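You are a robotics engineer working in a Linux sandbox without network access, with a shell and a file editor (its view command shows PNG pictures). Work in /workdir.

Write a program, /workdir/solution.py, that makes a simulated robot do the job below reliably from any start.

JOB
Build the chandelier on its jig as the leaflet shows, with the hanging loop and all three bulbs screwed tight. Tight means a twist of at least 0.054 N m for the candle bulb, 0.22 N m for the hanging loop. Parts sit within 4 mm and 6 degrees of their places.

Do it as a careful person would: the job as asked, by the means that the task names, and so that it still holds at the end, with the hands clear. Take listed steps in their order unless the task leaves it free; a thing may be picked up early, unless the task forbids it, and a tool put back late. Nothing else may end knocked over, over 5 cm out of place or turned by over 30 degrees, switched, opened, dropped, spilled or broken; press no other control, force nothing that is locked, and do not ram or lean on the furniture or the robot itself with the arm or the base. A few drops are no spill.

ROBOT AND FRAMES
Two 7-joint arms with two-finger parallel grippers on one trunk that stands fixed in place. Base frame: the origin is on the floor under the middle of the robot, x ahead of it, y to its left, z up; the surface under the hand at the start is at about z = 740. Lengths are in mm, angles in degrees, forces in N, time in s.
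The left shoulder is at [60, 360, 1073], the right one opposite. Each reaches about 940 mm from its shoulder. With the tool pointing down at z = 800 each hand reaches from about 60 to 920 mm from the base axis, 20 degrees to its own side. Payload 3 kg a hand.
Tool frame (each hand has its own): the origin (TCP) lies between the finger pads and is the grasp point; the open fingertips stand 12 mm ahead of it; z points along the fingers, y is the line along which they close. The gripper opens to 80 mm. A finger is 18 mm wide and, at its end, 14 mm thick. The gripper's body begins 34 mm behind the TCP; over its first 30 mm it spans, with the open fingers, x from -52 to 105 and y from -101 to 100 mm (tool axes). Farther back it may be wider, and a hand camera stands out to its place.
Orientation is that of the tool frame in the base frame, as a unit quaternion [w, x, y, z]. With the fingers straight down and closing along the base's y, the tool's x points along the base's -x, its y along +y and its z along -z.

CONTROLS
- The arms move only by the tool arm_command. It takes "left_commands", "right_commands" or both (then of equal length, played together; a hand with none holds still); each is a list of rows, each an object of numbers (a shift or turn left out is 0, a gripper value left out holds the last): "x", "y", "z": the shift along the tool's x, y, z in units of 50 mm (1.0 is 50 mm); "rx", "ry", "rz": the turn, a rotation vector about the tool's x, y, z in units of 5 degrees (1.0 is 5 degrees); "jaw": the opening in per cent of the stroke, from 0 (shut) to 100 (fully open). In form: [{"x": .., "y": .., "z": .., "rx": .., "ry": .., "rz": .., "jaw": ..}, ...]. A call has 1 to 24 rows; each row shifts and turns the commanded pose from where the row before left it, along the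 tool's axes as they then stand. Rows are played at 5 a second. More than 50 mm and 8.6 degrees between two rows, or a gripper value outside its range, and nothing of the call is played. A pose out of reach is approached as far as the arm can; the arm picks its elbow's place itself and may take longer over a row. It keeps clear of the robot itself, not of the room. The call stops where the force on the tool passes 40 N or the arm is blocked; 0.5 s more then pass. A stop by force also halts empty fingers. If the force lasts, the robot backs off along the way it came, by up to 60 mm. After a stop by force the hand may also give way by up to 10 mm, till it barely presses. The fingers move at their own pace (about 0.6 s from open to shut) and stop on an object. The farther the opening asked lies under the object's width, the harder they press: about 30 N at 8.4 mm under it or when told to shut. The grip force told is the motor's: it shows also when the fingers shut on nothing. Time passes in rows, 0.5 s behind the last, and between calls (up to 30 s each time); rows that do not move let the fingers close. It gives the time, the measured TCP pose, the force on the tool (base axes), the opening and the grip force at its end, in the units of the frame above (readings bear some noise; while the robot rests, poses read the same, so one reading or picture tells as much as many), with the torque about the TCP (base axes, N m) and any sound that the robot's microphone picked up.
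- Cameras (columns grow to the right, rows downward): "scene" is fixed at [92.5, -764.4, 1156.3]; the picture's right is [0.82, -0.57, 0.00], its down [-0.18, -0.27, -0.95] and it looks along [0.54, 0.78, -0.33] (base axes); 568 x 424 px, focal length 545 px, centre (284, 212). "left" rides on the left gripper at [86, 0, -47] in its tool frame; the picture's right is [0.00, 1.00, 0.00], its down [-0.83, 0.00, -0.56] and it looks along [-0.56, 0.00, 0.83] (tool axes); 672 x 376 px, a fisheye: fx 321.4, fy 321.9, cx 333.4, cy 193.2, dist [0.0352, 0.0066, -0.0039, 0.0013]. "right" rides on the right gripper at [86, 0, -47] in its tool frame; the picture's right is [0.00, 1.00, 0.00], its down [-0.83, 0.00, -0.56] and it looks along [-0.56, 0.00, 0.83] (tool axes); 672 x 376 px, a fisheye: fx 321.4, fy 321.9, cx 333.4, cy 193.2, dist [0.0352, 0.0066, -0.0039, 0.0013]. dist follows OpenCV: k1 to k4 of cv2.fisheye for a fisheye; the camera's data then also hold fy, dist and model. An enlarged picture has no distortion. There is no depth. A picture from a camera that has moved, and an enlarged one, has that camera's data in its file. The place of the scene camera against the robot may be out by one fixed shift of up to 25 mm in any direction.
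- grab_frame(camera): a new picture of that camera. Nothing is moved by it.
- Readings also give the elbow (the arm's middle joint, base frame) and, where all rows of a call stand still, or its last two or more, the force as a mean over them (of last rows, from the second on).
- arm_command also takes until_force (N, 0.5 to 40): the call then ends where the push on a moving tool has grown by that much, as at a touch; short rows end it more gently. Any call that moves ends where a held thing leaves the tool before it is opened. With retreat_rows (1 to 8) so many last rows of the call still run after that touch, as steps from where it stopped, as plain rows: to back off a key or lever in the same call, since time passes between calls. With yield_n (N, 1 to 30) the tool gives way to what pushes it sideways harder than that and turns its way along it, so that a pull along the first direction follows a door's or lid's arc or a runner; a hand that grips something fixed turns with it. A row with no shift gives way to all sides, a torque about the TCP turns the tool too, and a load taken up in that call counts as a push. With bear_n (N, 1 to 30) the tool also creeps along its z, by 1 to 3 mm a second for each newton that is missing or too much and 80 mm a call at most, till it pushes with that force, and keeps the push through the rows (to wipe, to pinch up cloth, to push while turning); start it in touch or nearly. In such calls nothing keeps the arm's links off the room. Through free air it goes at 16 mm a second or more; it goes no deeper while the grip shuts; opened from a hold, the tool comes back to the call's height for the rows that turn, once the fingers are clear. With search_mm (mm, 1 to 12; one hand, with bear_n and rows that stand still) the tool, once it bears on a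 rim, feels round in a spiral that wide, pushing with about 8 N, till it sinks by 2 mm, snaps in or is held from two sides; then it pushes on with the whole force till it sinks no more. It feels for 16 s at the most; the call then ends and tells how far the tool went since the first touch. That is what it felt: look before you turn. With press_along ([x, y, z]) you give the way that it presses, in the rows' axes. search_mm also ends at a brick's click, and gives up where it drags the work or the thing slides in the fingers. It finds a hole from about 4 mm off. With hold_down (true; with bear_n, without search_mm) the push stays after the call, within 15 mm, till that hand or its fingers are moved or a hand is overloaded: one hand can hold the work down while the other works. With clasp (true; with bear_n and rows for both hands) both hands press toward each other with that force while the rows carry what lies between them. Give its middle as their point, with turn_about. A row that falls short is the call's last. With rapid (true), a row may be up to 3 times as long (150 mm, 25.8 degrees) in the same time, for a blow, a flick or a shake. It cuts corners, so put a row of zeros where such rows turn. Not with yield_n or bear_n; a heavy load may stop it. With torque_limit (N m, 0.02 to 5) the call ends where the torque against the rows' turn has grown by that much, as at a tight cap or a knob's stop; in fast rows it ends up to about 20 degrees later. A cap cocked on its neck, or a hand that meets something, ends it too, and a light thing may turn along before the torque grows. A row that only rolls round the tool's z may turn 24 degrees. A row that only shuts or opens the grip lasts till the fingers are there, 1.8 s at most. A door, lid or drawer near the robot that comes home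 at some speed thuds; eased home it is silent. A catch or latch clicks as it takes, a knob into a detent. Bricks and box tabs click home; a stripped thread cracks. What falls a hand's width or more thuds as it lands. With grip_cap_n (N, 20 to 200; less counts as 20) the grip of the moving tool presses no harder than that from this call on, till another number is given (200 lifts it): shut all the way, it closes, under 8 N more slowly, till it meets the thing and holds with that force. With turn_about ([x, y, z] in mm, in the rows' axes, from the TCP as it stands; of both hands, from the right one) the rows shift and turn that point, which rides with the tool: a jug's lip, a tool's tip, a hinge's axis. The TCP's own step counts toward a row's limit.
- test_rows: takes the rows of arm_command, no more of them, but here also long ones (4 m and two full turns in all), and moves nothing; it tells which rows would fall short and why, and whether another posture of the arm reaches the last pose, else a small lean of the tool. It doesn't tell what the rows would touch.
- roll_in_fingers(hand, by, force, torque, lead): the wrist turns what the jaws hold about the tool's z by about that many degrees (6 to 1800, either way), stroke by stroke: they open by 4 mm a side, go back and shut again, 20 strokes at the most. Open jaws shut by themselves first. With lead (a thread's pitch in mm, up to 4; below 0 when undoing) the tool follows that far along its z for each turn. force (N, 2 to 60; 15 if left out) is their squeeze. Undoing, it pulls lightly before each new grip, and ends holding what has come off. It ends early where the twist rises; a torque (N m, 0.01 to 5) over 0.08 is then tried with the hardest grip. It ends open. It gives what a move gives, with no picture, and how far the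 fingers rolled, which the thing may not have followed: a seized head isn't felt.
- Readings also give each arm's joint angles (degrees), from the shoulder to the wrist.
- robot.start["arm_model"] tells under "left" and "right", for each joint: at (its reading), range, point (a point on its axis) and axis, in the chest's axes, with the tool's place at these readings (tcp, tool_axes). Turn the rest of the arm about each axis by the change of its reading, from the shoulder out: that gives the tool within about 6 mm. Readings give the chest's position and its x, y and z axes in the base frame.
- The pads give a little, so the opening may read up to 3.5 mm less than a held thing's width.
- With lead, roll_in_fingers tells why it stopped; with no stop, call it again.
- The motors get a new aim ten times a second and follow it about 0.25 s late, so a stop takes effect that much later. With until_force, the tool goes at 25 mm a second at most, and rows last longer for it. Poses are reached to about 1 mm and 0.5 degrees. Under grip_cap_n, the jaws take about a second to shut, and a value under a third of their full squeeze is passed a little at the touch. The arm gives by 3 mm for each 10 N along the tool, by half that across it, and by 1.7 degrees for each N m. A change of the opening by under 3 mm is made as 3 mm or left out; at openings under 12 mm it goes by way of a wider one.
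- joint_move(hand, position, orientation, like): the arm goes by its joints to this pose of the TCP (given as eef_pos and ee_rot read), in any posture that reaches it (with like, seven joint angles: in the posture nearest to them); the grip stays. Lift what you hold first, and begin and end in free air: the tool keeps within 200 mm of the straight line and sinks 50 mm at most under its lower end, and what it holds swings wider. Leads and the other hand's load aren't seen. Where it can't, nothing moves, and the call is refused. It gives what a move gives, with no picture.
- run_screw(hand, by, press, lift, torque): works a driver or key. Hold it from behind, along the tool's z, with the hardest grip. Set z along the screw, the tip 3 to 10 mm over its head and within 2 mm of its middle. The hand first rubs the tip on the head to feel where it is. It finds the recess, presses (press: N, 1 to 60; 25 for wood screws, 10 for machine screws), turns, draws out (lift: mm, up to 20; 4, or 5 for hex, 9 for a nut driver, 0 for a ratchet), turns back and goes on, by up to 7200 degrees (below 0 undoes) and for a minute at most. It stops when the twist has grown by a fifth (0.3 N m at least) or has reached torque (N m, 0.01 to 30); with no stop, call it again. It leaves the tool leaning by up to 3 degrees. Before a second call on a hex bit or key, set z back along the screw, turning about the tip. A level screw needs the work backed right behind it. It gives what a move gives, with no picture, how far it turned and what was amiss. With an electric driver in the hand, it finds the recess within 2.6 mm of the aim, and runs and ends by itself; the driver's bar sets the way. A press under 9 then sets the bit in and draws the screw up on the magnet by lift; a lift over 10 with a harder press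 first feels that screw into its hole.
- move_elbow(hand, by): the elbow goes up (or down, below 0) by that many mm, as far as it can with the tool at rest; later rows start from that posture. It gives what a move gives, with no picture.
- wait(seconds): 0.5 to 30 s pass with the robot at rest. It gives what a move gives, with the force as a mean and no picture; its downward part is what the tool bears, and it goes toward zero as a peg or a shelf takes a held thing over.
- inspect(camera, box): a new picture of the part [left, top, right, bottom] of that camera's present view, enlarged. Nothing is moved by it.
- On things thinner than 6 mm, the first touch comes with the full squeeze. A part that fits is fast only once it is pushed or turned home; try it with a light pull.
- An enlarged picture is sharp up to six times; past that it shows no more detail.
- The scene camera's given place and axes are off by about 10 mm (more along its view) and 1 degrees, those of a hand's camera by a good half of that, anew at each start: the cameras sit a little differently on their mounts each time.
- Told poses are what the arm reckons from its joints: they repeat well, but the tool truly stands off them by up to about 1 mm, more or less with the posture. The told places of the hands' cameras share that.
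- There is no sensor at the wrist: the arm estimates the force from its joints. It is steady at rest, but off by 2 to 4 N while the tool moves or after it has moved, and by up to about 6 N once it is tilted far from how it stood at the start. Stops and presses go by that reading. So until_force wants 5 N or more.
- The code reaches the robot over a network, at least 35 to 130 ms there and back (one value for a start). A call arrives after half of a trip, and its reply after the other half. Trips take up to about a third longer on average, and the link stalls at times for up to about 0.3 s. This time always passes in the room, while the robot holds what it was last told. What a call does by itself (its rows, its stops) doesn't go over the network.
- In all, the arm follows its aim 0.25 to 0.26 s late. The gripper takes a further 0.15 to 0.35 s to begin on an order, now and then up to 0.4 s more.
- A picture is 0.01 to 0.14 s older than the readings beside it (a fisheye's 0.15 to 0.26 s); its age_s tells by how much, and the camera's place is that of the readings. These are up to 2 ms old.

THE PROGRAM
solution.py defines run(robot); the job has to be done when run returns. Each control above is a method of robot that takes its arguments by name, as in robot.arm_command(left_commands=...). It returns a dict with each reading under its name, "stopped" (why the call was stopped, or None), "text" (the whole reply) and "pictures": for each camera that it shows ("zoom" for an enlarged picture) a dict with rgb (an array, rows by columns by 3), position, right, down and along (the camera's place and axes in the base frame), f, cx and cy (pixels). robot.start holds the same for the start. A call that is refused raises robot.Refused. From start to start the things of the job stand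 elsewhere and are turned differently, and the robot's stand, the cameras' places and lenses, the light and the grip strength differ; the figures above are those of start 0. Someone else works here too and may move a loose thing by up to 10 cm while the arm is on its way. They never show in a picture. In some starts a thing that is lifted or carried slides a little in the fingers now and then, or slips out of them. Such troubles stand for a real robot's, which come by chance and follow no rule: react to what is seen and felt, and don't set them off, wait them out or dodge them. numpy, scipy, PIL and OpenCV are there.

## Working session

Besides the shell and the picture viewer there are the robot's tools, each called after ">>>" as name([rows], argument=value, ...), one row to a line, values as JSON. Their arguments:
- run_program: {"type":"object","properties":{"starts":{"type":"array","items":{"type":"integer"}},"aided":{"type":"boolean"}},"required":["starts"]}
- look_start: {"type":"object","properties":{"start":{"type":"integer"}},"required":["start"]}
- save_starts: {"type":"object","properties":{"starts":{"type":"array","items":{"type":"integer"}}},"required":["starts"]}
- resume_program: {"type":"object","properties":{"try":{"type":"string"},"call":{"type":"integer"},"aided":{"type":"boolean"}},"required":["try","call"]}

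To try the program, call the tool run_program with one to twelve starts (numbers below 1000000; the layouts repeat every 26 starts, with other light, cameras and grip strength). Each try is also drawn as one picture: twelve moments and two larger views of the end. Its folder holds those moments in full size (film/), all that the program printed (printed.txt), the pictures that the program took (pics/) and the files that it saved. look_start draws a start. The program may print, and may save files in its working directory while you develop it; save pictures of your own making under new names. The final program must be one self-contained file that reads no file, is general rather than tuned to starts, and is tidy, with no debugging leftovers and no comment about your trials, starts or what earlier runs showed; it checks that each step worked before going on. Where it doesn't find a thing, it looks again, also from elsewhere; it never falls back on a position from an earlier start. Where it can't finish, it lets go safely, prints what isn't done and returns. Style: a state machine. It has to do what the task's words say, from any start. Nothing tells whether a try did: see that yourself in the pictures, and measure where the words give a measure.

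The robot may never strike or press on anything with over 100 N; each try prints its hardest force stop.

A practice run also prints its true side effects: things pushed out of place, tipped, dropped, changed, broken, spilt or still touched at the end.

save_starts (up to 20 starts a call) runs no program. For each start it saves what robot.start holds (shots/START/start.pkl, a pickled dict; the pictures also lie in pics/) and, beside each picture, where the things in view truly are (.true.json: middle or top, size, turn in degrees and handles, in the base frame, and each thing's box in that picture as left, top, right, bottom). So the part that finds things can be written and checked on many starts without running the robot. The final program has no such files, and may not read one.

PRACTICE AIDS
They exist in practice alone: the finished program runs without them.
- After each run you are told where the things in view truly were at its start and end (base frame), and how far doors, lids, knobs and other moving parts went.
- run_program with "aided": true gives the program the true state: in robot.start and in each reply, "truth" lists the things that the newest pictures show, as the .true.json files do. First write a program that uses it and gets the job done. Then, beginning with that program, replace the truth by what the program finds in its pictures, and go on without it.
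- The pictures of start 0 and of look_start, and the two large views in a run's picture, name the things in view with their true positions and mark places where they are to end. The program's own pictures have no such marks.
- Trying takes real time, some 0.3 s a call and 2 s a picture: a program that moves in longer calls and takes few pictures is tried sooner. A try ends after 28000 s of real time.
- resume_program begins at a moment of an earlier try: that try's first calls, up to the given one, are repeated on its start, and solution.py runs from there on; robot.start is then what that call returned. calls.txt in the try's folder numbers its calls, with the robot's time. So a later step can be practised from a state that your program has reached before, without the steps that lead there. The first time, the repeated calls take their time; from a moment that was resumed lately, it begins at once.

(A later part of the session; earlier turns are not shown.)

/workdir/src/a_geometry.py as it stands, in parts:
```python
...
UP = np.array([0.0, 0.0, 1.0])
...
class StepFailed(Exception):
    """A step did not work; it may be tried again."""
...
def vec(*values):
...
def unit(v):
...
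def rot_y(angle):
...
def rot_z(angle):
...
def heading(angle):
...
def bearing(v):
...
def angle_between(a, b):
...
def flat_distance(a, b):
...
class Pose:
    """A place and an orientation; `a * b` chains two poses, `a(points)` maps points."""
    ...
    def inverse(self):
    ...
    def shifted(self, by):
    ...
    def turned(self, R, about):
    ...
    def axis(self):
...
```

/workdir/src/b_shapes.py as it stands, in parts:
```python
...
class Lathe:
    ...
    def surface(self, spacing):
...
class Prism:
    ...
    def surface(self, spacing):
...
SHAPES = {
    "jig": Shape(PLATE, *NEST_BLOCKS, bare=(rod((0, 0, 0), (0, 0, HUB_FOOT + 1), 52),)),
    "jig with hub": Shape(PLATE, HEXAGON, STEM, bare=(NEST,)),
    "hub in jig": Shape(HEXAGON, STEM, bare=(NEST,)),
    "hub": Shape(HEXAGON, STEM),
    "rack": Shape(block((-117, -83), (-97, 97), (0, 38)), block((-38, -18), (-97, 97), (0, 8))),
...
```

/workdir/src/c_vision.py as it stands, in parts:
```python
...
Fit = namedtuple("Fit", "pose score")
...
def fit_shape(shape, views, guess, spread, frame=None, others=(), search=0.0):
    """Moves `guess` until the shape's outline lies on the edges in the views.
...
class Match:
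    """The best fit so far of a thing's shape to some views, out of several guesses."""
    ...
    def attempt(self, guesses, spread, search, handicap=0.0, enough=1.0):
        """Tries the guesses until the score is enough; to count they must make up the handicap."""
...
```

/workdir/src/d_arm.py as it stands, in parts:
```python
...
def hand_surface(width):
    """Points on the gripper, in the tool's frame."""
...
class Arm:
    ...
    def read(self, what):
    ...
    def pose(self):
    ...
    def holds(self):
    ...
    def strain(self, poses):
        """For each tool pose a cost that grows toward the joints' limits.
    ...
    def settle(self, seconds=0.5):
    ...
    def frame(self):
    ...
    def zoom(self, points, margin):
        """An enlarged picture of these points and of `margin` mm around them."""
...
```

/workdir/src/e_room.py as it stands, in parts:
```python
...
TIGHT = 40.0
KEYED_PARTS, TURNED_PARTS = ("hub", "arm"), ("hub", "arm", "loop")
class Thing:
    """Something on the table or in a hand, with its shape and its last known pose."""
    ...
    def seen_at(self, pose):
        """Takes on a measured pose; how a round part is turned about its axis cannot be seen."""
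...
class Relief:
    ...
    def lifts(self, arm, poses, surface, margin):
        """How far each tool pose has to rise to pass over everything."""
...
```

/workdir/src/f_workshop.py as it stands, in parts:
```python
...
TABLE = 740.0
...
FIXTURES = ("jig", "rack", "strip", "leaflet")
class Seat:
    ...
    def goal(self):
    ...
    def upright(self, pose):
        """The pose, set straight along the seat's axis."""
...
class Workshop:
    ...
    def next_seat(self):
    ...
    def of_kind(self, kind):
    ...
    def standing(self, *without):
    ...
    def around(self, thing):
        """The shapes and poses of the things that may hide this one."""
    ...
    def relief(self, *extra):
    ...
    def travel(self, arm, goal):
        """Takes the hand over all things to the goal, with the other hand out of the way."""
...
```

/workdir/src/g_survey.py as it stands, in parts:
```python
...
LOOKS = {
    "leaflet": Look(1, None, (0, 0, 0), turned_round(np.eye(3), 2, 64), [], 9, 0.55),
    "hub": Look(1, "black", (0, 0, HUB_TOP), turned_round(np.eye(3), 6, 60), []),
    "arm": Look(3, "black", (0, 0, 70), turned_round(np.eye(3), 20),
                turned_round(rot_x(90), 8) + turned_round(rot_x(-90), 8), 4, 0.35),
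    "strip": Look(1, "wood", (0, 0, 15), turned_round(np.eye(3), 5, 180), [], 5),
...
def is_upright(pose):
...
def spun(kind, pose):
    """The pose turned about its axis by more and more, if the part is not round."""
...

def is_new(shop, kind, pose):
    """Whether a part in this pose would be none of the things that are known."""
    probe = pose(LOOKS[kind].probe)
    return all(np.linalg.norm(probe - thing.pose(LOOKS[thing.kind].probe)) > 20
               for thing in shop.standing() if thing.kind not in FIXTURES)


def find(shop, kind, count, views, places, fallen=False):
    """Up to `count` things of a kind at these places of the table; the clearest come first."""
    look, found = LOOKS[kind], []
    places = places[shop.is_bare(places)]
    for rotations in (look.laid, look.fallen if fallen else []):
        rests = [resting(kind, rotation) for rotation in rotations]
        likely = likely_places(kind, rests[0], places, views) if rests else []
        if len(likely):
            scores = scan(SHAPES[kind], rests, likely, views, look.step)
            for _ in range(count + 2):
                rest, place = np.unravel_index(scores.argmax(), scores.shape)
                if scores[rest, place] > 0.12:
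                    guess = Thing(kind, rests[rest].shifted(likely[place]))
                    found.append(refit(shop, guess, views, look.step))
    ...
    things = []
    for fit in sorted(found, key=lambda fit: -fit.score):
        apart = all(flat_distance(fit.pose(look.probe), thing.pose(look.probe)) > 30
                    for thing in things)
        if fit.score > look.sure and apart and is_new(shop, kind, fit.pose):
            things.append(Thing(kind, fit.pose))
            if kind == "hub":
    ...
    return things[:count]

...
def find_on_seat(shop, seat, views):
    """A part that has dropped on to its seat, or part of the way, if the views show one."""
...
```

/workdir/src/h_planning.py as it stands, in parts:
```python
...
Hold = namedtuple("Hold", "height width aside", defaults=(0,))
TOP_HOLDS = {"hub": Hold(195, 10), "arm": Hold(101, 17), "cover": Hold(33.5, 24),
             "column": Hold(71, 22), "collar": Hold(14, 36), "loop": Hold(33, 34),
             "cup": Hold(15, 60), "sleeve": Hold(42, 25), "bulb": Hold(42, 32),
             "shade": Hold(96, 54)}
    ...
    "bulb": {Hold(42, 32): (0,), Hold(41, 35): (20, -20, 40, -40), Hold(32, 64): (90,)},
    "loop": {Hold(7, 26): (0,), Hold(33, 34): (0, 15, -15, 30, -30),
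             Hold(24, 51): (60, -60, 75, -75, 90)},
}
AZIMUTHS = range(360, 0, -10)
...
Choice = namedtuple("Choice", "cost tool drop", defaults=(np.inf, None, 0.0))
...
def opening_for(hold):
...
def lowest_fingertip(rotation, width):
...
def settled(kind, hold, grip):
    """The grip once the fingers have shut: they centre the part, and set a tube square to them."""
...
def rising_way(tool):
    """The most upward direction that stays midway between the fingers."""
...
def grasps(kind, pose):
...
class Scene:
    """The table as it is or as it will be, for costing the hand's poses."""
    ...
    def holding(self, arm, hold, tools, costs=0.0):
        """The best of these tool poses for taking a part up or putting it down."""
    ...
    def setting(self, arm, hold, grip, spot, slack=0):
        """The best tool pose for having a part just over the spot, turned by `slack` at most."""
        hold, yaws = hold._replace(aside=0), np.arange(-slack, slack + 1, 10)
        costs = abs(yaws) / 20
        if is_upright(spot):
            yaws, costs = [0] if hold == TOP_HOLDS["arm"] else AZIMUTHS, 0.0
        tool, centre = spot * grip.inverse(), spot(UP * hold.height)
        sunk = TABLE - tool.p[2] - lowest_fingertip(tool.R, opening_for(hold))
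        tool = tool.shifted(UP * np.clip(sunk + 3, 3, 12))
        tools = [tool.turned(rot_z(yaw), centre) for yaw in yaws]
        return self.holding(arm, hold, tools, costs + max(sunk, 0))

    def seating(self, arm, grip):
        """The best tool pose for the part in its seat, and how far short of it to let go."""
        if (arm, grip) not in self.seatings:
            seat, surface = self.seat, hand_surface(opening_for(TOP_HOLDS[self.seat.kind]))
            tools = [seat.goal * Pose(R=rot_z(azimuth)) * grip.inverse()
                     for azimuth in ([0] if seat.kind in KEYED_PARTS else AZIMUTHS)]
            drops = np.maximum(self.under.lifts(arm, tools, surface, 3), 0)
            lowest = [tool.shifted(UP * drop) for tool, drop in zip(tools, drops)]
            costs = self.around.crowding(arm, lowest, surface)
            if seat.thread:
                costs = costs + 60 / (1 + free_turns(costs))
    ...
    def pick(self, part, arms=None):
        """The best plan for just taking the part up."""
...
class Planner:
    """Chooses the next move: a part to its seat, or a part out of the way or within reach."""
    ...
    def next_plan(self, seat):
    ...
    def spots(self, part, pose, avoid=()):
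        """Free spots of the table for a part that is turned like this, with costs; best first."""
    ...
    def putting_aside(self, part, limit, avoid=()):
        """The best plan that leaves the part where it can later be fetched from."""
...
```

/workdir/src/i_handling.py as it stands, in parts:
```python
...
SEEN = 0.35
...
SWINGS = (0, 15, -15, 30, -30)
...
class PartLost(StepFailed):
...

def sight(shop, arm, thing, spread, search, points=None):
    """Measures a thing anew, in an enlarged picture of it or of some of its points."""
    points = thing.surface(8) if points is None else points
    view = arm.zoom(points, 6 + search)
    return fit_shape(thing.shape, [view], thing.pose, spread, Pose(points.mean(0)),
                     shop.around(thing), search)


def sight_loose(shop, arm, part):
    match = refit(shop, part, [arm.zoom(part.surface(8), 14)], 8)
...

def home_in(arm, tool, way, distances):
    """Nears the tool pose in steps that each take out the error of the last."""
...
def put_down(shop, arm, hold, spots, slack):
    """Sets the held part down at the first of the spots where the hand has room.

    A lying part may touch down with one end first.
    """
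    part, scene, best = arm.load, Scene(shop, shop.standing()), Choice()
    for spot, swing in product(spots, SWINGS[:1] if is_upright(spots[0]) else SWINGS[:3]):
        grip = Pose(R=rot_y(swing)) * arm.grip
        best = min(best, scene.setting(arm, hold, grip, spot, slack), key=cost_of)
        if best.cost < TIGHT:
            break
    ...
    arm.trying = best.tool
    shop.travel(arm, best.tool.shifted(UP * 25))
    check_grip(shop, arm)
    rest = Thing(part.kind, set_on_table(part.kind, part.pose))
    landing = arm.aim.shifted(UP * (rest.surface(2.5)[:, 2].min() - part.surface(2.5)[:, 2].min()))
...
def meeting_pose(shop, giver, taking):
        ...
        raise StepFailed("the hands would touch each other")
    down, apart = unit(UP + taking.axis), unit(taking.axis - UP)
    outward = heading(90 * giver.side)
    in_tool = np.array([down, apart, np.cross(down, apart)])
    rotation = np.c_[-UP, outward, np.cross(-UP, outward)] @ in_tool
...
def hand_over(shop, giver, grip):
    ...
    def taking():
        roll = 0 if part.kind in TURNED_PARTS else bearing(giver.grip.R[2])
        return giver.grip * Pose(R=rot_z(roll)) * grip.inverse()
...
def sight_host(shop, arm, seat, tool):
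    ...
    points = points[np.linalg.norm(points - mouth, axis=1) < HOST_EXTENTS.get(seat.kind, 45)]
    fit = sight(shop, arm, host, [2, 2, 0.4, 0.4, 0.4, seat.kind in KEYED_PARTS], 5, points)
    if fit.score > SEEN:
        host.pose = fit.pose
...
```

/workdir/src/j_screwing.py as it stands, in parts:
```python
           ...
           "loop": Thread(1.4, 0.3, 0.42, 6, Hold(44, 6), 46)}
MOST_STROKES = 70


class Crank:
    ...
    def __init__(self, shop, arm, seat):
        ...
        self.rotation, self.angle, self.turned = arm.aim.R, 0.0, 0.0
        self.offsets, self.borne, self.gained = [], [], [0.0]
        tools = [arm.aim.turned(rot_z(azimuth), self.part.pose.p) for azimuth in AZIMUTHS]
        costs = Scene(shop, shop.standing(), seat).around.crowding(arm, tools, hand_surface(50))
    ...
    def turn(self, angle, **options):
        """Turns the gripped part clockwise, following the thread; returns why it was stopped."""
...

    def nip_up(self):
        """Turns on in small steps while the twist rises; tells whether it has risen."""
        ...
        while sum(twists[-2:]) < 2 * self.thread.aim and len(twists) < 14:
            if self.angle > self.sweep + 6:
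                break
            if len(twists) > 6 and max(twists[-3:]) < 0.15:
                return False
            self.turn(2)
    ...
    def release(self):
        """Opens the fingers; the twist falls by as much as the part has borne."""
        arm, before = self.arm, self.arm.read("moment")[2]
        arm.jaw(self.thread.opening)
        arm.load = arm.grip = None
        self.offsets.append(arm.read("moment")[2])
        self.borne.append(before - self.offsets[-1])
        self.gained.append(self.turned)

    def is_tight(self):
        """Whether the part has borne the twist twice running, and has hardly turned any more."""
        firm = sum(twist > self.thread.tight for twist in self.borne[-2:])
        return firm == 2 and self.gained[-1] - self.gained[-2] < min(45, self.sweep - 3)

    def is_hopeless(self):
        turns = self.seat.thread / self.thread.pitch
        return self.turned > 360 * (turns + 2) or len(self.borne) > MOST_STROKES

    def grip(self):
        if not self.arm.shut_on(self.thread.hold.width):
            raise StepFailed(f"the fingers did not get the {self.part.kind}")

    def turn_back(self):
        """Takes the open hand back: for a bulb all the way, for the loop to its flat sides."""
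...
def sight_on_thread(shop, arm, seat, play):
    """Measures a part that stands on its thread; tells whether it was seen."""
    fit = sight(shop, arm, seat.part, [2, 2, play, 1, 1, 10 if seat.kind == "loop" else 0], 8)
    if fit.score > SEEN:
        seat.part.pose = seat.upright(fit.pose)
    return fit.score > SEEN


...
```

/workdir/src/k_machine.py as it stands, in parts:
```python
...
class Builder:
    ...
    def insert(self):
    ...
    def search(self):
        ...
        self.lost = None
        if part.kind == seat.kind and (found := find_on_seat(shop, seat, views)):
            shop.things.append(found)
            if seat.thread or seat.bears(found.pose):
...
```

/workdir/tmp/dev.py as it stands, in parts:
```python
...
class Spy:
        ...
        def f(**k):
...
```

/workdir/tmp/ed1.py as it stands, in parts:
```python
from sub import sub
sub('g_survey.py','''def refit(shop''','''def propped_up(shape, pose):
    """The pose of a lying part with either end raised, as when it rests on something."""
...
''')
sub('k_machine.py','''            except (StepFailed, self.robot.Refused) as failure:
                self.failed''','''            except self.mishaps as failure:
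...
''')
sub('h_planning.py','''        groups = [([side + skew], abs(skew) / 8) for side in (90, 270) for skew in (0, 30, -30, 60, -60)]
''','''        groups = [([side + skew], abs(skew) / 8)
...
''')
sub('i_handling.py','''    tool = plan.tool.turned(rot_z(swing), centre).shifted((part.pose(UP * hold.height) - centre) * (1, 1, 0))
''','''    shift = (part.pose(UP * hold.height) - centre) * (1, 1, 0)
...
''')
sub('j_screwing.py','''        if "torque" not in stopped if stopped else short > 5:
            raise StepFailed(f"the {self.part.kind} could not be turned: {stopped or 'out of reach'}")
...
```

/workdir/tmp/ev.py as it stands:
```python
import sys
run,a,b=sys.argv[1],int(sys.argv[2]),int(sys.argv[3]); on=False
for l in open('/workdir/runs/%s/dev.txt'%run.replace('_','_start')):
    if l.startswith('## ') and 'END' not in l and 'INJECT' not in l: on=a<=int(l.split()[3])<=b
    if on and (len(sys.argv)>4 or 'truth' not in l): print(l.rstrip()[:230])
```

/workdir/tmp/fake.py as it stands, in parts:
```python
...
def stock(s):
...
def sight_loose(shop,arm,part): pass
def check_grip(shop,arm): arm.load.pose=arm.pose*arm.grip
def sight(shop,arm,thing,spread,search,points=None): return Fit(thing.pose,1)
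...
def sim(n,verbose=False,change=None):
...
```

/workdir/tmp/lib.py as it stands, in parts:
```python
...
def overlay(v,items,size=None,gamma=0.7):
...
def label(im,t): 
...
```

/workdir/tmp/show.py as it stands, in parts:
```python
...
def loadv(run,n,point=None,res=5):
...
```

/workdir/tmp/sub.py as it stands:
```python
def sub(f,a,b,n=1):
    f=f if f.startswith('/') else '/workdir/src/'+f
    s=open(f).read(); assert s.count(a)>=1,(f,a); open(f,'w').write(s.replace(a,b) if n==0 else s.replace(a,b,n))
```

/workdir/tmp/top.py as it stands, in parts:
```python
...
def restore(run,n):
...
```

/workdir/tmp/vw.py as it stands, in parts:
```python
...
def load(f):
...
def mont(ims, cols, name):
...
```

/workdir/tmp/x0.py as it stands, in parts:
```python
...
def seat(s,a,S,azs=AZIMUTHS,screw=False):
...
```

```bash
cd /workdir/tmp; cat > ed2.py <<'EOF'
from sub import sub
# duplicates of cups
sub('g_survey.py','''def is_new(shop, kind, pose):
    """Whether a part in this pose would be none of the things that are known."""
    probe = pose(LOOKS[kind].probe)
    return all(np.linalg.norm(probe - thing.pose(LOOKS[thing.kind].probe)) > 20
               for thing in shop.standing() if thing.kind not in FIXTURES)
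''','''def core(kind, pose):
    """The point of a thing's axis that is level with its probe."""
    return pose(UP * LOOKS[kind].probe[2])


def is_new(shop, kind, pose):
    """Whether a part in this pose would be none of the things that are known."""
    return all(np.linalg.norm(core(kind, pose) - core(thing.kind, thing.pose)) > 20
               for thing in shop.standing() if thing.kind not in FIXTURES)
''')
sub('g_survey.py','''        apart = all(flat_distance(fit.pose(look.probe), thing.pose(look.probe)) > 30
                    for thing in things)
''','''        apart = all(flat_distance(core(kind, fit.pose), core(kind, thing.pose)) > 30
                    for thing in things)
''')
sub('k_machine.py','''        if part.kind == seat.kind and (found := find_on_seat(shop, seat, views)):
''','''        at_seat = part.kind == seat.kind and flat_distance(part.pose.p, seat.goal.p) < 60
        if at_seat and (found := find_on_seat(shop, seat, views)):
''')
# loop prying the fingers
sub('j_screwing.py','''MOST_STROKES = 70
''','''MOST_STROKES, PAD_WIDTH = 70, 18.0
''')
sub('j_screwing.py','''        self.offsets, self.borne, self.gained = [], [], [0.0]
''','''        self.offsets, self.firm, self.gained = [], [], [0.0]
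        self.pinch = arm.width
''')
sub('j_screwing.py','''    def nip_up(self):''','''    def lag(self):
        """How far the loop has stayed behind the fingers, by prying them apart."""
        return bearing((PAD_WIDTH, max(0.0, self.arm.width - self.pinch)))

    def nip_up(self):''')
sub('j_screwing.py','''            if self.angle > self.sweep + 6:
                break
            if len(twists) > 6 and max(twists[-3:]) < 0.15:
''','''            if self.angle > self.sweep + 6 or self.lag() > 12:
                break
            if len(twists) > 6 and max(twists[-3:]) < 0.15 and self.lag() < 2.5:
''')
sub('j_screwing.py','''        arm, before = self.arm, self.arm.read("moment")[2]
''','''        arm, before, lag = self.arm, self.arm.read("moment")[2], self.lag()
''')
sub('j_screwing.py','''        self.borne.append(before - self.offsets[-1])
        self.gained.append(self.turned)
''','''        self.firm.append(before - self.offsets[-1] > self.thread.tight or lag > 10)
        self.part.pose, self.turned = self.part.pose * Pose(R=rot_z(lag)), self.turned - lag
        self.gained.append(self.turned)
''')
sub('j_screwing.py','''        firm = sum(twist > self.thread.tight for twist in self.borne[-2:])
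        return firm == 2 and self.gained[-1] - self.gained[-2] < min(45, self.sweep - 3)
''','''        borne = sum(self.firm[-2:]) == 2
        return borne and self.gained[-1] - self.gained[-2] < min(45, self.sweep - 3)
''')
sub('j_screwing.py','len(self.borne) > MOST','len(self.firm) > MOST')
sub('j_screwing.py','''            raise StepFailed(f"the fingers did not get the {self.part.kind}")
''','''            raise StepFailed(f"the fingers did not get the {self.part.kind}")
        self.pinch = self.arm.width
''')
sub('j_screwing.py','''    fit = sight(shop, arm, seat.part, [2, 2, play, 1, 1, 10 if seat.kind == "loop" else 0], 8)
    if fit.score > SEEN:
        seat.part.pose = seat.upright(fit.pose)
    return fit.score > SEEN
''','''    part, spread = seat.part, [2, 2, play, 1, 1, 10 if seat.kind == "loop" else 0]
    match = Match(part, [arm.zoom(part.surface(8), 14)], shop.around(part))
    if match.attempt([part.pose, *spun(part.kind, part.pose)], spread, 8, enough=0.7).score > SEEN:
        part.pose = seat.upright(match.pose)
    return match.score > SEEN
''')
sub('i_handling.py','''def sight(shop, arm, thing, spread, search, points=None):
    """Measures a thing anew, in an enlarged picture of it or of some of its points."""
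    points = thing.surface(8) if points is None else points
    view = arm.zoom(points, 6 + search)
    return fit_shape(thing.shape, [view], thing.pose, spread, Pose(points.mean(0)),
                     shop.around(thing), search)


''','')
sub('i_handling.py','''    fit = sight(shop, arm, host, [2, 2, 0.4, 0.4, 0.4, seat.kind in KEYED_PARTS], 5, points)
''','''    spread = [2, 2, 0.4, 0.4, 0.4, seat.kind in KEYED_PARTS]
    fit = fit_shape(host.shape, [arm.zoom(points, 11)], host.pose, spread, Pose(points.mean(0)),
                    shop.around(host), 5)
''')
# grip check
s=open('/workdir/src/i_handling.py').read()
a=s.index('def check_grip'); b=s.index('def home_in')
s=s[:a]+'''def strays(pose, tool, crosswise):
    """Poses that a held part may have come to: slid down, swung round or gone askew."""
    turns = [*product(SWINGS, SWINGS if crosswise else [0], repeat=1)][1:]
    turns += [(side * swing, 0) for swing, side in product(range(45, 106, 15), (1, -1))]
    slid = [pose.shifted(-slide * rising_way(tool)) for slide in (12, 22)]
    return slid + [pose.turned(turn(tool.R @ (0, swing, skew)), tool.p) for swing, skew in turns]


def check_grip(shop, arm):
    """Measures how the part sits in the fingers; a poor match calls for a wider look."""
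    part = arm.load
    if not arm.holds():
        arm.settle()
    if not arm.holds():
        raise StepFailed(f"the {part.kind} has slipped out")
    part.pose = arm.pose * arm.grip
    tool, crosswise = arm.pose, angle_between(part.pose.axis, arm.pose.axis) < 125
    twist = 3 if crosswise or part.kind in TURNED_PARTS else 0
    slid, views = [4, 1.5 if crosswise else 0.7, 6, 2, 8, 2 * twist], []
    for wide in (False, True):
        views.insert(0, arm.frame() if wide else arm.zoom(part.surface(8), 12))
        match = Match(part, views, shop.around(part), tool)
        match.attempt([part.pose], [1.5, 0.7, 1, 1, 2, twist], 3)
        match.attempt([part.pose], slid, 9, 0.05)
        if wide:
            match.attempt(strays(part.pose, tool, crosswise), slid, 9, 0.1, 0.62)
        if crosswise:
            match.attempt(spun(part.kind, match.pose), slid, 5, 0.08, 0.5)
        if match.score > 0.5:
            break
    if match.score > 0.25:
        part.seen_at(match.pose)
        arm.grip = tool.inverse() * part.pose


'''.replace(', repeat=1','')+s[b:]
open('/workdir/src/i_handling.py','w').write(s)
sub('i_handling.py','''    down, apart = unit(UP + taking.axis), unit(taking.axis - UP)
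    outward = heading(90 * giver.side)
''','''    apart, outward = unit(taking.axis - UP), heading(90 * giver.side)
    down = unit(np.cross(apart, (0, 1, 0)))
''')
sub('i_handling.py','''bearing(giver.grip.R[2])''','''bearing(giver.grip.R[1]) - 90''')
# setting down with one end first
sub('i_handling.py','''    """Sets the held part down at the first of the spots where the hand has room.

    A lying part may touch down with one end first.
    """
    part, scene, best = arm.load, Scene(shop, shop.standing()), Choice()
    for spot, swing in product(spots, SWINGS[:1] if is_upright(spots[0]) else SWINGS[:3]):
        grip = Pose(R=rot_y(swing)) * arm.grip
        best = min(best, scene.setting(arm, hold, grip, spot, slack), key=cost_of)
''','''    """Sets the held part down at the first of the spots where the hand has room."""
    part, scene, best = arm.load, Scene(shop, shop.standing()), Choice()
    for spot in spots:
        best = min(best, scene.setting(arm, hold, arm.grip, spot, slack), key=cost_of)
''')
sub('i_handling.py','''    shop.travel(arm, best.tool.shifted(UP * 25))
    check_grip(shop, arm)
''','''    hanging = TABLE - best.tool(arm.surface())[:, 2].min()
    shop.travel(arm, best.tool.shifted(UP * (28 + max(hanging, -3))))
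    check_grip(shop, arm)
''')
sub('h_planning.py','''        """The best tool pose for having a part just over the spot, turned by `slack` at most."""
        hold, yaws = hold._replace(aside=0), np.arange(-slack, slack + 1, 10)
        costs = abs(yaws) / 20
        if is_upright(spot):
            yaws, costs = [0] if hold == TOP_HOLDS["arm"] else AZIMUTHS, 0.0
        tool, centre = spot * grip.inverse(), spot(UP * hold.height)
        sunk = TABLE - tool.p[2] - lowest_fingertip(tool.R, opening_for(hold))
        tool = tool.shifted(UP * np.clip(sunk + 3, 3, 12))
        tools = [tool.turned(rot_z(yaw), centre) for yaw in yaws]
        return self.holding(arm, hold, tools, costs + max(sunk, 0))
''','''        """The best tool pose for having a part just over the spot, turned by `slack` at most.

        A lying part may touch down with one end first, so that the hand can stay more upright.
        """
        hold, yaws = hold._replace(aside=0), np.arange(-slack, slack + 1, 10)
        level, costs, best = spot * grip.inverse(), abs(yaws) / 20, Choice()
        down = -rising_way(level) @ level.R
        swings = np.clip(np.arange(4) / 3 * bearing((down[2], down[0])), -60, 60)
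        if is_upright(spot):
            yaws, costs, swings = [0] if hold == TOP_HOLDS["arm"] else AZIMUTHS, 0.0, [0]
        for swing in swings:
            if best.cost < TIGHT or (swing and abs(swing) < 8):
                continue
            tool = level * Pose(R=rot_y(swing))
            sunk = TABLE - tool.p[2] - lowest_fingertip(tool.R, opening_for(hold))
            tool = tool.shifted(UP * np.clip(sunk + 3, 3, 12))
            tools = [tool.turned(rot_z(yaw), spot(UP * hold.height)) for yaw in yaws]
            extra = max(sunk, 0) + (10 + abs(swing) if swing else 0)
            best = min(best, self.holding(arm, hold, tools, costs + extra), key=cost_of)
        return best
''')
EOF
python3 ed2.py; cd ..; python3 build.py; cd tmp; python3 lint.py x | grep -v "unused local" | cut -c1-150; cat > t21.py <<'EOF'
from top import *
s=restore('044_88',306); P=Planner(s); t=time.time()
p=P.next_plan(s.next_seat()); print(p.part.kind,p.cost,p.hold,p.spot and p.spot.p,time.time()-t)
EOF
python3 t21.py; sed -n 1,200p fake.py | cut -c1-220 | head -130
```

```text
2789 lines
unused finish
unused give_up
unused put_aside
unused recover
unused screw
loop 158.33383669534192 Hold(height=24, width=51, aside=5.5) [709.27 -33.8  756.78] 8.621905326843262
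import os
os.environ['OMP_NUM_THREADS']=os.environ['OPENBLAS_NUM_THREADS']='1'
import glob,pickle,time,sys
exec(''.join(open(f).read() for f in sorted(glob.glob('/workdir/src/[a-y]_*.py'))))
np.set_printoptions(suppress=True,precision=1,linewidth=180)
def stock(s):
    T=[Thing(k,Pose(p,R)) for k,p,R in pickle.load(open('/workdir/tmp/stock%d.pkl'%s,'rb'))]
    return T if T[0].kind=='jig' else [Thing('jig',T[0].pose)]+T
class Robot:
    class Refused(Exception): pass
    def __init__(s,n):
        s.start=pickle.load(open('/workdir/shots/%d/start.pkl'%n,'rb')); st=s.start
        chest=Pose(st['chest position'],np.array(st['chest axes']).T)
        s.L={h:Linkage(st['arm_model'][h],chest) for h in HANDS}
        for L in s.L.values(): L.low[5]=-33
        s.q={h:np.array(st[h+'_joint angles']) for h in HANDS}; s.cmd={h:s.L[h].chain(s.q[h])[0] for h in HANDS}
        s.w={h:80. for h in HANDS}; s.f={h:0. for h in HANDS}; s.calls=Counter(); s.t=0; s.ext={'elbow':(-1e9,''),'q6':(-1e9,''),'q3':(-1e9,''),'link':(-1e9,''),'hop':(-1e9,'')}; s.shop=None; s.state=''; s.rel=None; s.ve
        st.update(s.reply())
    def reply(s,stopped=None):
        r={'time':s.t,'stopped':stopped,'text':''}
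        for h in HANDS:
            T,P,A=s.L[h].chain(s.q[h]); x,y,z,w=Rotation.from_matrix(T.R).as_quat()
            r.update({h+'_eef_pos':T.p,h+'_ee_rot':[w,x,y,z],h+'_joint angles':s.q[h],h+'_elbow':P[3],h+'_grip_width':s.w[h],h+'_finger_force':s.f[h],h+'_moment':[0,0,0],h+'_force':[0,0,0]})
        return r
    def note(s,k,v,h):
        if v>s.ext[k][0]: s.ext[k]=(v,'%s/%s/%d'%(s.state,h[0],sum(s.calls.values())))
    def watch(s,h):
        q=s.q[h]; T,P,A=s.L[h].chain(q)
        if h=='left' and s.shop and s.shop.jig: s.note('elbow',P[3][1]-s.shop.jig.pose.p[1]-590,h)
        s.note('q6',-q[5],h); s.note('q3',abs(q[2]),h)
        if s.rel is not None:
            z=A[4]*np.sign(A[4]@(P[4]-P[3])); y=-A[5]*(1 if h=='left' else -1); F=np.array([np.cross(y,z),y,z])
            pts=Relief.LINK@F+P[4]; s.note('link',(s.rel.over(pts,2.5)-pts[:,2]).max(),h)
    def rowsim(s,h,rows,real):
        q,c,L=s.q[h],s.cmd[h],s.L[h]
        for r in rows:
            g=c*Pose(50*vec(*(r.get(k,0) for k in 'xyz')),turn(5*vec(*(r.get('r'+k,0) for k in 'xyz'))))
            if real and (np.linalg.norm(g.p-c.p)>50.01 or np.linalg.norm(turn_of(g.R@c.R.T))>8.6): raise s.Refused('row too long')
            for p in steps_along(c,[g],25,5):
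                q2=L.reaching(q,p)
                if (q2<L.low).any() or (q2>L.high).any() or abs(q2-q).max()>40:
                    if real: s.q[h]=q; s.cmd[h]=L.chain(q)[0]
                    return False
                q=q2
            c=g
            if real:
                s.q[h],s.cmd[h]=q,c; s.t+=0.2; s.watch(h)
                if 'jaw' in r: s.w[h]=r['jaw']*0.8; s.f[h]=0
        return True
    def arm_command(s,left_commands=None,right_commands=None,**k):
        h='left' if left_commands else 'right'; s.calls['cmd']+=1; s.t+=0.5
        ok=s.rowsim(h,left_commands or right_commands,True)
        if s.verbose: print(sum(s.calls.values()),h,len(left_commands or right_commands),s.cmd[h].p,s.q[h].round(),ok)
        if not ok: print('   fell short',s.state,h,s.q[h])
        return s.reply()
    def test_rows(s,left_commands=None,right_commands=None):
        s.calls['test']+=1
        ok=s.rowsim('left' if left_commands else 'right',left_commands or right_commands,False); s.calls['short']+=not ok
        return {'text':'' if ok else 'fall short'}
    def joint_move(s,hand,position,orientation,like):
        s.calls['joint']+=1; s.t+=1; L=s.L[hand]; w,x,y,z=orientation; g=Pose(position,Rotation.from_quat([x,y,z,w]).as_matrix())
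        q=L.reaching(np.array(like),g); mid=L.chain((q+s.q[hand])/2)[0]; s.note('hop',np.linalg.norm(mid.p-(g.p+s.cmd[hand].p)/2),hand)
        s.q[hand],s.cmd[hand]=q,g; s.watch(hand)
        if s.verbose: print(sum(s.calls.values()),hand,'J',g.p,q.round())
        return s.reply()
    def wait(s,seconds): s.calls['wait']+=1; return s.reply()
def shut_on(self,width):
    R=self.robot; R.w[self.name]=width-1; R.f[self.name]=30; self.readings.update(R.reply()); return True
Arm.shut_on=shut_on
Arm.frame=lambda self:None
def sight_loose(shop,arm,part): pass
def check_grip(shop,arm): arm.load.pose=arm.pose*arm.grip
def sight(shop,arm,thing,spread,search,points=None): return Fit(thing.pose,1)
def sight_offered(giver,taker): pass
def check_seated(shop,arm,seat,part): part.pose=seat.upright(Pose(seat.goal(-UP*seat.thread),part.pose.R))
Crank.is_tight=lambda s:len(s.borne)>=4
def find_jig(shop): shop.set_jig(STOCK[0].pose)
def calibrate(shop,arm):
    n=sum(visit(shop,arm,shop.jig.pose((0,0,110)),320,180+arm.side*a,t) for a,t in CALIBRATION_STANCES); OUT.append('cal%s%d'%(arm.name[0],n)); arm.calibrated=True; return [None]
_ov=overview
def overview(*a):
    f=_ov(*a); OUT.append('ov%d'%len(f)); return f
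def take_stock(shop,views,fallen,near=None):
    if not shop.seats: shop.things=STOCK; shop.jig=STOCK[0]
    return []
_unw=Workshop.unwind
def unwind(s,arm): OUT.append('[UNWIND %s %s]'%(arm.name,arm.angles.round())); _unw(s,arm)
Workshop.unwind=unwind
def _wrap(name):
    f=getattr(Builder,name)
    def g(self):
        R=self.shop.arms[0].robot; R.state=name+':'+(self.seat.kind if self.seat else '')
        if R.verbose: print('##',R.state)
        if name in('recover','give_up'): OUT.append('[%s %d %s %s: %s]'%(name,sum(R.calls.values()),self.failed and self.failed.name,self.seat and self.seat.kind,self.trouble))
        if self.shop.seats: R.rel=Relief(TABLE,[t.surface(2.5) for t in self.shop.standing(self.move.part if self.move else None)])
        r=f(self)
        if name=='plan' and r is State.FETCH:
            p=self.move; tl=round(angle_between(p.tool.axis,-UP))
            OUT.append('(%s%s%d:%d)'%(p.part.kind,p.arm.name[0].upper(),tl,p.cost) if p.spot else '%s%s%s:%d'%(p.part.kind[:3],p.arm.name[0].upper(),tl or '',p.cost))
        return r
    setattr(Builder,name,g)
for _s in State:
    if _s is not State.END: _wrap(_s.name.lower())
def sim(n,verbose=False,change=None):
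    global STOCK,OUT
    STOCK=stock(n); OUT=[]; R=Robot(n); R.verbose=verbose; t0=time.time()
    if change: change(STOCK)
    b=Builder(R); R.shop=b.shop; b.run()
    print(n,'jig',STOCK[0].pose.p[:2].round(),'%.0fs'%(time.time()-t0),'t %.0f'%R.t,dict(R.calls),' '.join('%s %.0f %s'%(k,*v) for k,v in R.ext.items()))
    print('    ',' '.join(o for o in OUT if VERB or o[0] in '[(' or o[:3]=='cal' or o[:2]=='ov'),flush=True); return b
VERB='-p' in sys.argv
if __name__=='__main__':
    for s in sys.argv[1:]:
        if s[0]!='-': sim(int(s),'-v' in sys.argv)
```

```bash
cd /workdir/tmp; python3 - <<'EOF'
s=open('fake.py').read()
s=s.replace("def sight(shop,arm,thing,spread,search,points=None): return Fit(thing.pose,1)","def fit_shape(shape,views,guess,*a): return Fit(guess,1)\nArm.zoom=lambda *a:None\ndef sight_on_thread(*a): return True")
s=s.replace("s.borne","s.firm")
open('fake.py','w').write(s)
EOF
cat > fk3.py <<'EOF'
# swing injection for foot-held parts
exec(open('fake.py').read().split("if __name__=='__main__'")[0])
SW=[]
_cg=check_grip
def check_grip(shop,arm):
    p=arm.load
    if p.kind in('bulb','loop') and SW and abs(arm.grip.axis[0])>0.85 and abs(arm.grip(UP*6)[0])<4 and not getattr(p,'sw',0):
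        p.sw=1; a=SW.pop(0); arm.grip=Pose(R=rot_y(a))*arm.grip; OUT.append('[swing %s %d]'%(p.kind,a))
    _cg(shop,arm)
for n in sys.argv[1:]:
    SW[:]=[45,60,75,90] if int(n)%2 else [90,100,30,85]
    sim(int(n))
EOF
(timeout 500 python3 fk3.py 21 0 3 2>&1 | grep -v "^[0-9]* jig" | cut -c1-600) > o1.txt & (timeout 500 python3 fk3.py 4 16 9 2>&1 | grep -v "^[0-9]* jig"| cut -c1-600) > o2.txt; wait; cat o1.txt o2.txt
```

```text
The chandelier is built.
     calr7 ov5 call7 ov5 (loopR12:10) [swing loop 45] [swing bulb 60] [swing bulb 75] (shadeR0:11) [swing bulb 90]
While stopping: there is no room to put the loop down.
While stopping: there is no room to put the loop down.
Stopped: there is no room to put the loop down. Not done: arm, arm, arm, cover, column, collar, loop, cup, cup, cup, sleeve, sleeve, sleeve, bulb, bulb, bulb, shade, shade, shade.
     calr7 ov5 call7 ov5 (loopR0:12) [swing loop 90] [recover 144 PUT_ASIDE arm: there is no room to put the loop down] [recover 145 PUT_ASIDE arm: there is no room to put the loop down] [recover 146 PUT_ASIDE arm: there is no room to put the loop down] [recover 147 PUT_BACK arm: there is no room to put the loop down] [recover 148 PUT_BACK arm: there is no room to put the loop down] [recover 149 PUT_BACK arm: there is no room to put the loop down] [recover 150 PUT_BACK arm: there is no room to put the loop down] [recover 151 PUT_BACK arm: there is no room to put the loop down] [recover 152 PUT
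The chandelier is built.
     calr7 ov5 call7 ov5 (coverR0:23) (sleeveL10:11) (bulbL27:30) [swing bulb 45] [swing loop 60] [swing bulb 75] (shadeR20:11) [swing bulb 90]
The chandelier is built.
     calr7 ov5 call7 ov5 (loopL0:19) (sleeveR0:8) (sleeveL10:13) [swing loop 90] [swing bulb 100] [swing bulb 30] (bulbR12:14) [swing bulb 85]
The chandelier is built.
     calr7 ov5 call7 ov5 (shadeR10:14) (hubR0:11) (cupR10:20) (bulbR0:20) (sleeveL0:18) (shadeR45:23) (loopR0:20) [swing loop 90] (bulbR19:35) [swing bulb 100] [swing bulb 30] [swing bulb 85]
The chandelier is built.
     calr7 ov5 call7 ov5 (shadeR0:11) (cupR10:20) (loopL15:46) (bulbL12:26) [swing bulb 45] (bulbR0:23) [swing loop 60] [swing bulb 75] (shadeL30:13) [swing bulb 90]
```

```bash
cd /workdir/tmp; cat > ed3.py <<'EOF'
from sub import sub
sub('h_planning.py','''        down = -rising_way(level) @ level.R
        swings = np.clip(np.arange(4) / 3 * bearing((down[2], down[0])), -60, 60)
        if is_upright(spot):
            yaws, costs, swings = [0] if hold == TOP_HOLDS["arm"] else AZIMUTHS, 0.0, [0]
        for swing in swings:
            if best.cost < TIGHT or (swing and abs(swing) < 8):
                continue
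            tool = level * Pose(R=rot_y(swing))
''','''        about, swings = unit(np.cross(UP, level.axis)), range(0, 1, 15)
        if is_upright(spot):
            yaws, costs = [0] if hold == TOP_HOLDS["arm"] else AZIMUTHS, 0.0
        else:
            swings = range(0, round(angle_between(level.axis, -UP)) + 1, 15)
        for swing in swings:
            tool = level.turned(turn(swing * about), level.p)
''')
sub('h_planning.py','''        about, swings = unit(np.cross(UP, level.axis)), range(0, 1, 15)
        if is_upright(spot):
            yaws, costs = [0] if hold == TOP_HOLDS["arm"] else AZIMUTHS, 0.0
        else:
            swings = range(0, round(angle_between(level.axis, -UP)) + 1, 15)
        for swing in swings:
            tool = level.turned(turn(swing * about), level.p)
''','''        swings = np.arange(0, angle_between(level.axis, -UP) + 1, 15)
        if is_upright(spot):
            yaws, costs, swings = [0] if hold == TOP_HOLDS["arm"] else AZIMUTHS, 0.0, [0]
        for swing in swings:
            tool = level.turned(turn(swing * unit(np.cross(UP, level.axis))), level.p)
''')
sub('h_planning.py','''            extra = max(sunk, 0) + (10 + abs(swing) if swing else 0)
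            best = min(best, self.holding(arm, hold, tools, costs + extra), key=cost_of)
''','''            extra = max(sunk, 0) + (10 + swing if swing else 0)
            best = min(best, self.holding(arm, hold, tools, costs + extra), key=cost_of)
            if best.cost < max(TIGHT, swing + 25):
                break
''')
EOF
python3 ed3.py; cat > fk4.py <<'EOF'
exec(open('fake.py').read().split("if __name__=='__main__'")[0])
st=pickle.load(open('/workdir/runs/044_start88/stock.pkl','rb'))
for a in sys.argv[1:]:
    def ch(T):
        T[:]=[Thing(k,Pose(p,R)) for k,p,R in st]
        l=[t for t in T if t.kind=='loop'][0]; l.pose=l.pose*Pose(R=rot_z(float(a)))
    sim(10,change=ch)
EOF
(timeout 550 python3 fk4.py 0 -10 10 25 2>&1 | cut -c1-400|cut -d'{' -f1) > o1.txt & (timeout 200 python3 fk3.py 0 2>&1 | grep -v "^[0-9]* jig"| cut -c1-600; timeout 350 python3 fk4.py -25 40 2>&1 | cut -c1-400|cut -d'{' -f1) > o2.txt; wait; cat o1.txt o2.txt
```

```text
The chandelier is built.
10 jig [711. 100.] 54s t 1401 
     calr7 ov5 call7 ov5 (cupL0:19) (hubL0:15) (shadeL45:26) (bulbL30:40) (columnL20:19) (loopL15:159) (loopR15:25) (shadeR0:12)
The chandelier is built.
10 jig [711. 100.] 47s t 1401 
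     calr7 ov5 call7 ov5 (cupL0:19) (hubL0:15) (shadeL45:26) (bulbL30:40) (columnL20:19) (loopL15:131) (loopL0:12) (shadeR0:12)
The chandelier is built.
10 jig [711. 100.] 50s t 1441 
     calr7 ov5 call7 ov5 (cupL0:19) (hubL0:15) (shadeL45:26) (bulbL30:40) (columnL20:19) (loopL15:168) (shadeL0:7) [recover 483 SCREW loop: there is no room to turn the loop] (shadeR0:13)
Stopped: no hand can bring a loop to its place. Not done: loop, cup, cup, cup, sleeve, sleeve, sleeve, bulb, bulb, bulb, shade, shade, shade.
10 jig [711. 100.] 56s t 711 
     calr7 ov5 call7 ov5 (cupL0:19) (hubL0:15) (shadeL45:26) (bulbL30:40) (columnL20:19) (hubL0:15) (hubL0:15) (hubL0:15) [give_up 508 None loop: no hand can bring a loop to its place]
The chandelier is built.
     calr7 ov5 call7 ov5 (loopR0:12) [swing loop 90] (shadeR0:10) [swing bulb 100] [swing bulb 30] [swing bulb 85]
The chandelier is built.
10 jig [711. 100.] 50s t 1406 
     calr7 ov5 call7 ov5 (cupL0:19) (hubL0:15) (shadeL45:26) (bulbL30:40) (columnL20:19) (loopL15:115) (loopL15:26) (shadeR0:12)
Stopped: no hand can bring a loop to its place. Not done: loop, cup, cup, cup, sleeve, sleeve, sleeve, bulb, bulb, bulb, shade, shade, shade.
10 jig [711. 100.] 63s t 711 
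     calr7 ov5 call7 ov5 (cupL0:19) (hubL0:15) (shadeL45:26) (bulbL30:40) (columnL20:19) (hubL0:15) (hubL0:15) (hubL0:15) [give_up 508 None loop: no hand can bring a loop to its place]
```

```bash
cd /workdir/tmp; python3 ev.py 041_62 290 345 | grep -v "^   fit" | cut -c1-170; ls ../runs/041_start62/v0{2[89],3[0-4]}*.pkl | xargs -n1 basename | paste -sd' '; cat > t23.py <<'EOF'
from show import *
ims=[]
F=pickle.load(open('/workdir/runs/041_start62/fits.pkl','rb'))
ns=sorted({f[1][0] for f in F if f[0]=='loop' and len(f[1])==1 and 290<f[1][0]<345})
for n in ns:
    v=loadv('041_start62',n); f=max([f for f in F if [n]==f[1]],key=lambda f:f[4]); print(n,f[3][0],f[3][1][:,2],f[3][1][:,0])
    ims.append(label(overlay(v,[(SHAPES[f[0]],Pose(*f[3]))],340*v.rgb.shape[1]/max(v.rgb.shape[:2]),0.55),'%d %.2f'%(n,f[4])))
mont(ims,4,'a.png')
EOF
python3 t23.py
```

```text
## plan call 296 t 452.8 hub
   PLAN loop [801.1  59.6 755.3] left az 125 tilt 19 Hold(height=7, width=26, aside=0) left [534.7 302.  756.8] 78.6
## fetch call 296 t 452.8 hub
## put_aside call 310 t 475.5 hub
## recover call 321 t 495.3 hub TROUBLE: the loop is not where it should be
## search call 322 t 496.6 hub
v0284.pkl v0291.pkl v0296.pkl v0304.pkl v0310.pkl v0316.pkl v0321.pkl v0329.pkl v0335.pkl v0343.pkl
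304 [799.53  59.19 754.96] [-0.51  0.83 -0.22] [ 0.09 -0.2  -0.98]
310 [797.9   63.49 786.78] [-0.6   0.72  0.35] [-0.27  0.23 -0.94]
316 [536.73 305.31 783.11] [0.96 0.23 0.15] [ 0.15  0.02 -0.99]
321 [535.01 304.96 757.59] [ 0.8   0.5  -0.34] [-0.25 -0.23 -0.94]
```

View /workdir/tmp/a.png

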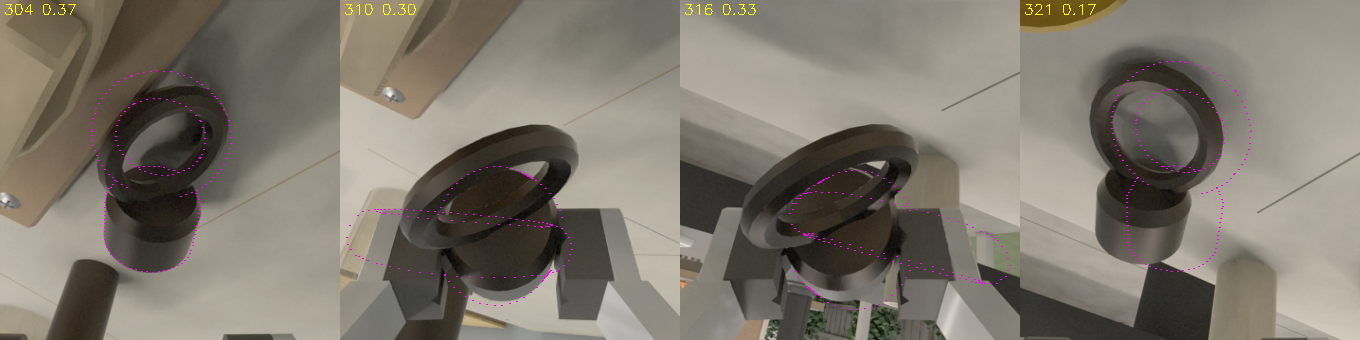

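```bash
cd /workdir/tmp; python3 - <<'EOF'
from sub import sub
sub('h_planning.py','''    "loop": {Hold(7, 26): (0,), Hold(33, 34): (0, 15, -15, 30, -30),
''','''    "loop": {Hold(7, 26): (0,), Hold(2, 26): (0, 12, -12), Hold(33, 34): (0, 15, -15, 30, -30),
''')
EOF
cat > t21.py <<'EOF'
from top import *
s=restore('044_88',306); P=Planner(s); part=s.of_kind('loop')[0]; p0=part.pose
now=P.scene([part])
rng=np.random.default_rng(0)
for i in range(12):
    part.pose=(p0*Pose(R=rot_z(rng.normal()*10))).shifted(vec(*rng.normal(size=2)*1.2,0)).turned(rot_z(rng.normal()*4),p0.p)
    plan=now.pick(part,[s.arms[0]]); print(plan.hold,'%.0f'%plan.cost,plan.tool and plan.tool.axis, '%.0f'%P.putting_aside(part,120).cost)
EOF
python3 t21.py
```

```text
Hold(height=24, width=51, aside=5.5) 56 [ 0.26 -0.02 -0.97] 160
Hold(height=24, width=51, aside=0) 16 [ 0.  0. -1.] 48
Hold(height=24, width=51, aside=0) 57 [ 0.26 -0.02 -0.97] inf
Hold(height=24, width=51, aside=0) 57 [ 0.26 -0.03 -0.97] 114
Hold(height=24, width=51, aside=0) 51 [ 0.  0. -1.] 83
Hold(height=24, width=51, aside=0) 16 [ 0.  0. -1.] 85
Hold(height=24, width=51, aside=0) 57 [ 0.26  0.03 -0.97] inf
Hold(height=24, width=51, aside=5.5) 56 [ 0.26 -0.02 -0.97] inf
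Hold(height=24, width=51, aside=0) 22 [ 0.26 -0.01 -0.97] 112
Hold(height=24, width=51, aside=0) 57 [ 0.26  0.01 -0.97] 122
Hold(height=24, width=51, aside=0) 16 [ 0.  0. -1.] 57
None inf None inf
```

```bash
cd /workdir/tmp; cat > t21.py <<'EOF'
from top import *
s=restore('044_88',306); P=Planner(s); part=s.of_kind('loop')[0]; p0=part.pose
now=P.scene([part]); arm=s.arms[0]
for g in grasps(part.kind,part.pose):
    if g.hold.height<10:
        st=arm.strain(g.tools); lf=now.relief.lifts(arm,g.tools,hand_surface(opening_for(g.hold)),2.5)
        ok=np.isfinite(st)&(st<100); i=np.argmin(np.where(ok,lf,99)); print(g.hold,len(g.tools),ok.sum(),'least lift %.1f'%lf[i],g.tools[i].p,g.tools[i].axis)
rng=np.random.default_rng(0)
for i in range(3):
    part.pose=(p0*Pose(R=rot_z(rng.normal()*10))).shifted(vec(*rng.normal(size=2)*1.2,0)).turned(rot_z(rng.normal()*4),p0.p)
plan=now.pick(part,[arm]); grip=settled(part.kind,plan.hold,plan.tool.inverse()*part.pose)
for cost,spot in P.spots(part,part.pose)[5:45:10]:
    print(spot.p,[('%.0f'%now.setting(plan.arm,plan.hold,grip,spot.turned(rot_z(y),spot(part.shape.middle))).cost) for y in range(0,360,30)], (spot*grip.inverse()).axis,(spot*grip.inverse()).p)
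EOF
python3 t21.py
```

```text
Hold(height=7, width=26, aside=0) 11 0 least lift 11.0 [800.01  64.63 753.5 ] [ 0.  0. -1.]
Hold(height=7, width=26, aside=0) 36 11 least lift 5.3 [800.01  64.63 761.55] [ 0.11 -0.23 -0.97]
Hold(height=7, width=26, aside=18.0) 64 23 least lift 5.0 [783.86  56.68 759.5 ] [ 0.  0. -1.]
Hold(height=2, width=26, aside=0) 150 41 least lift 3.6 [803.64  61.38 762.73] [ 0.   -0.33 -0.94]
Hold(height=2, width=26, aside=18.0) 228 79 least lift 1.5 [786.03  52.28 762.96] [ 0.  0. -1.]
[918.77 -81.81 756.78] ['inf', 'inf', 'inf', 'inf', 'inf', 'inf', 'inf', 'inf', 'inf', 'inf', 'inf', 'inf'] [ 0.65  0.14 -0.75] [904.75 -62.44 757.66]
[ 893.77 -206.81  756.78] ['inf', 'inf', 'inf', 'inf', 'inf', 'inf', 'inf', 'inf', 'inf', 'inf', 'inf', 'inf'] [ 0.65  0.14 -0.75] [ 879.75 -187.44  757.66]
[843.77 168.19 756.78] ['43', '44', '49', 'inf', 'inf', 'inf', 'inf', 'inf', 'inf', 'inf', '34', '48'] [ 0.65  0.14 -0.75] [829.75 187.56 757.66]
[893.77 143.19 756.78] ['inf', 'inf', 'inf', 'inf', 'inf', 'inf', 'inf', 'inf', 'inf', 'inf', '7', '31'] [ 0.65  0.14 -0.75] [879.75 162.56 757.66]
```

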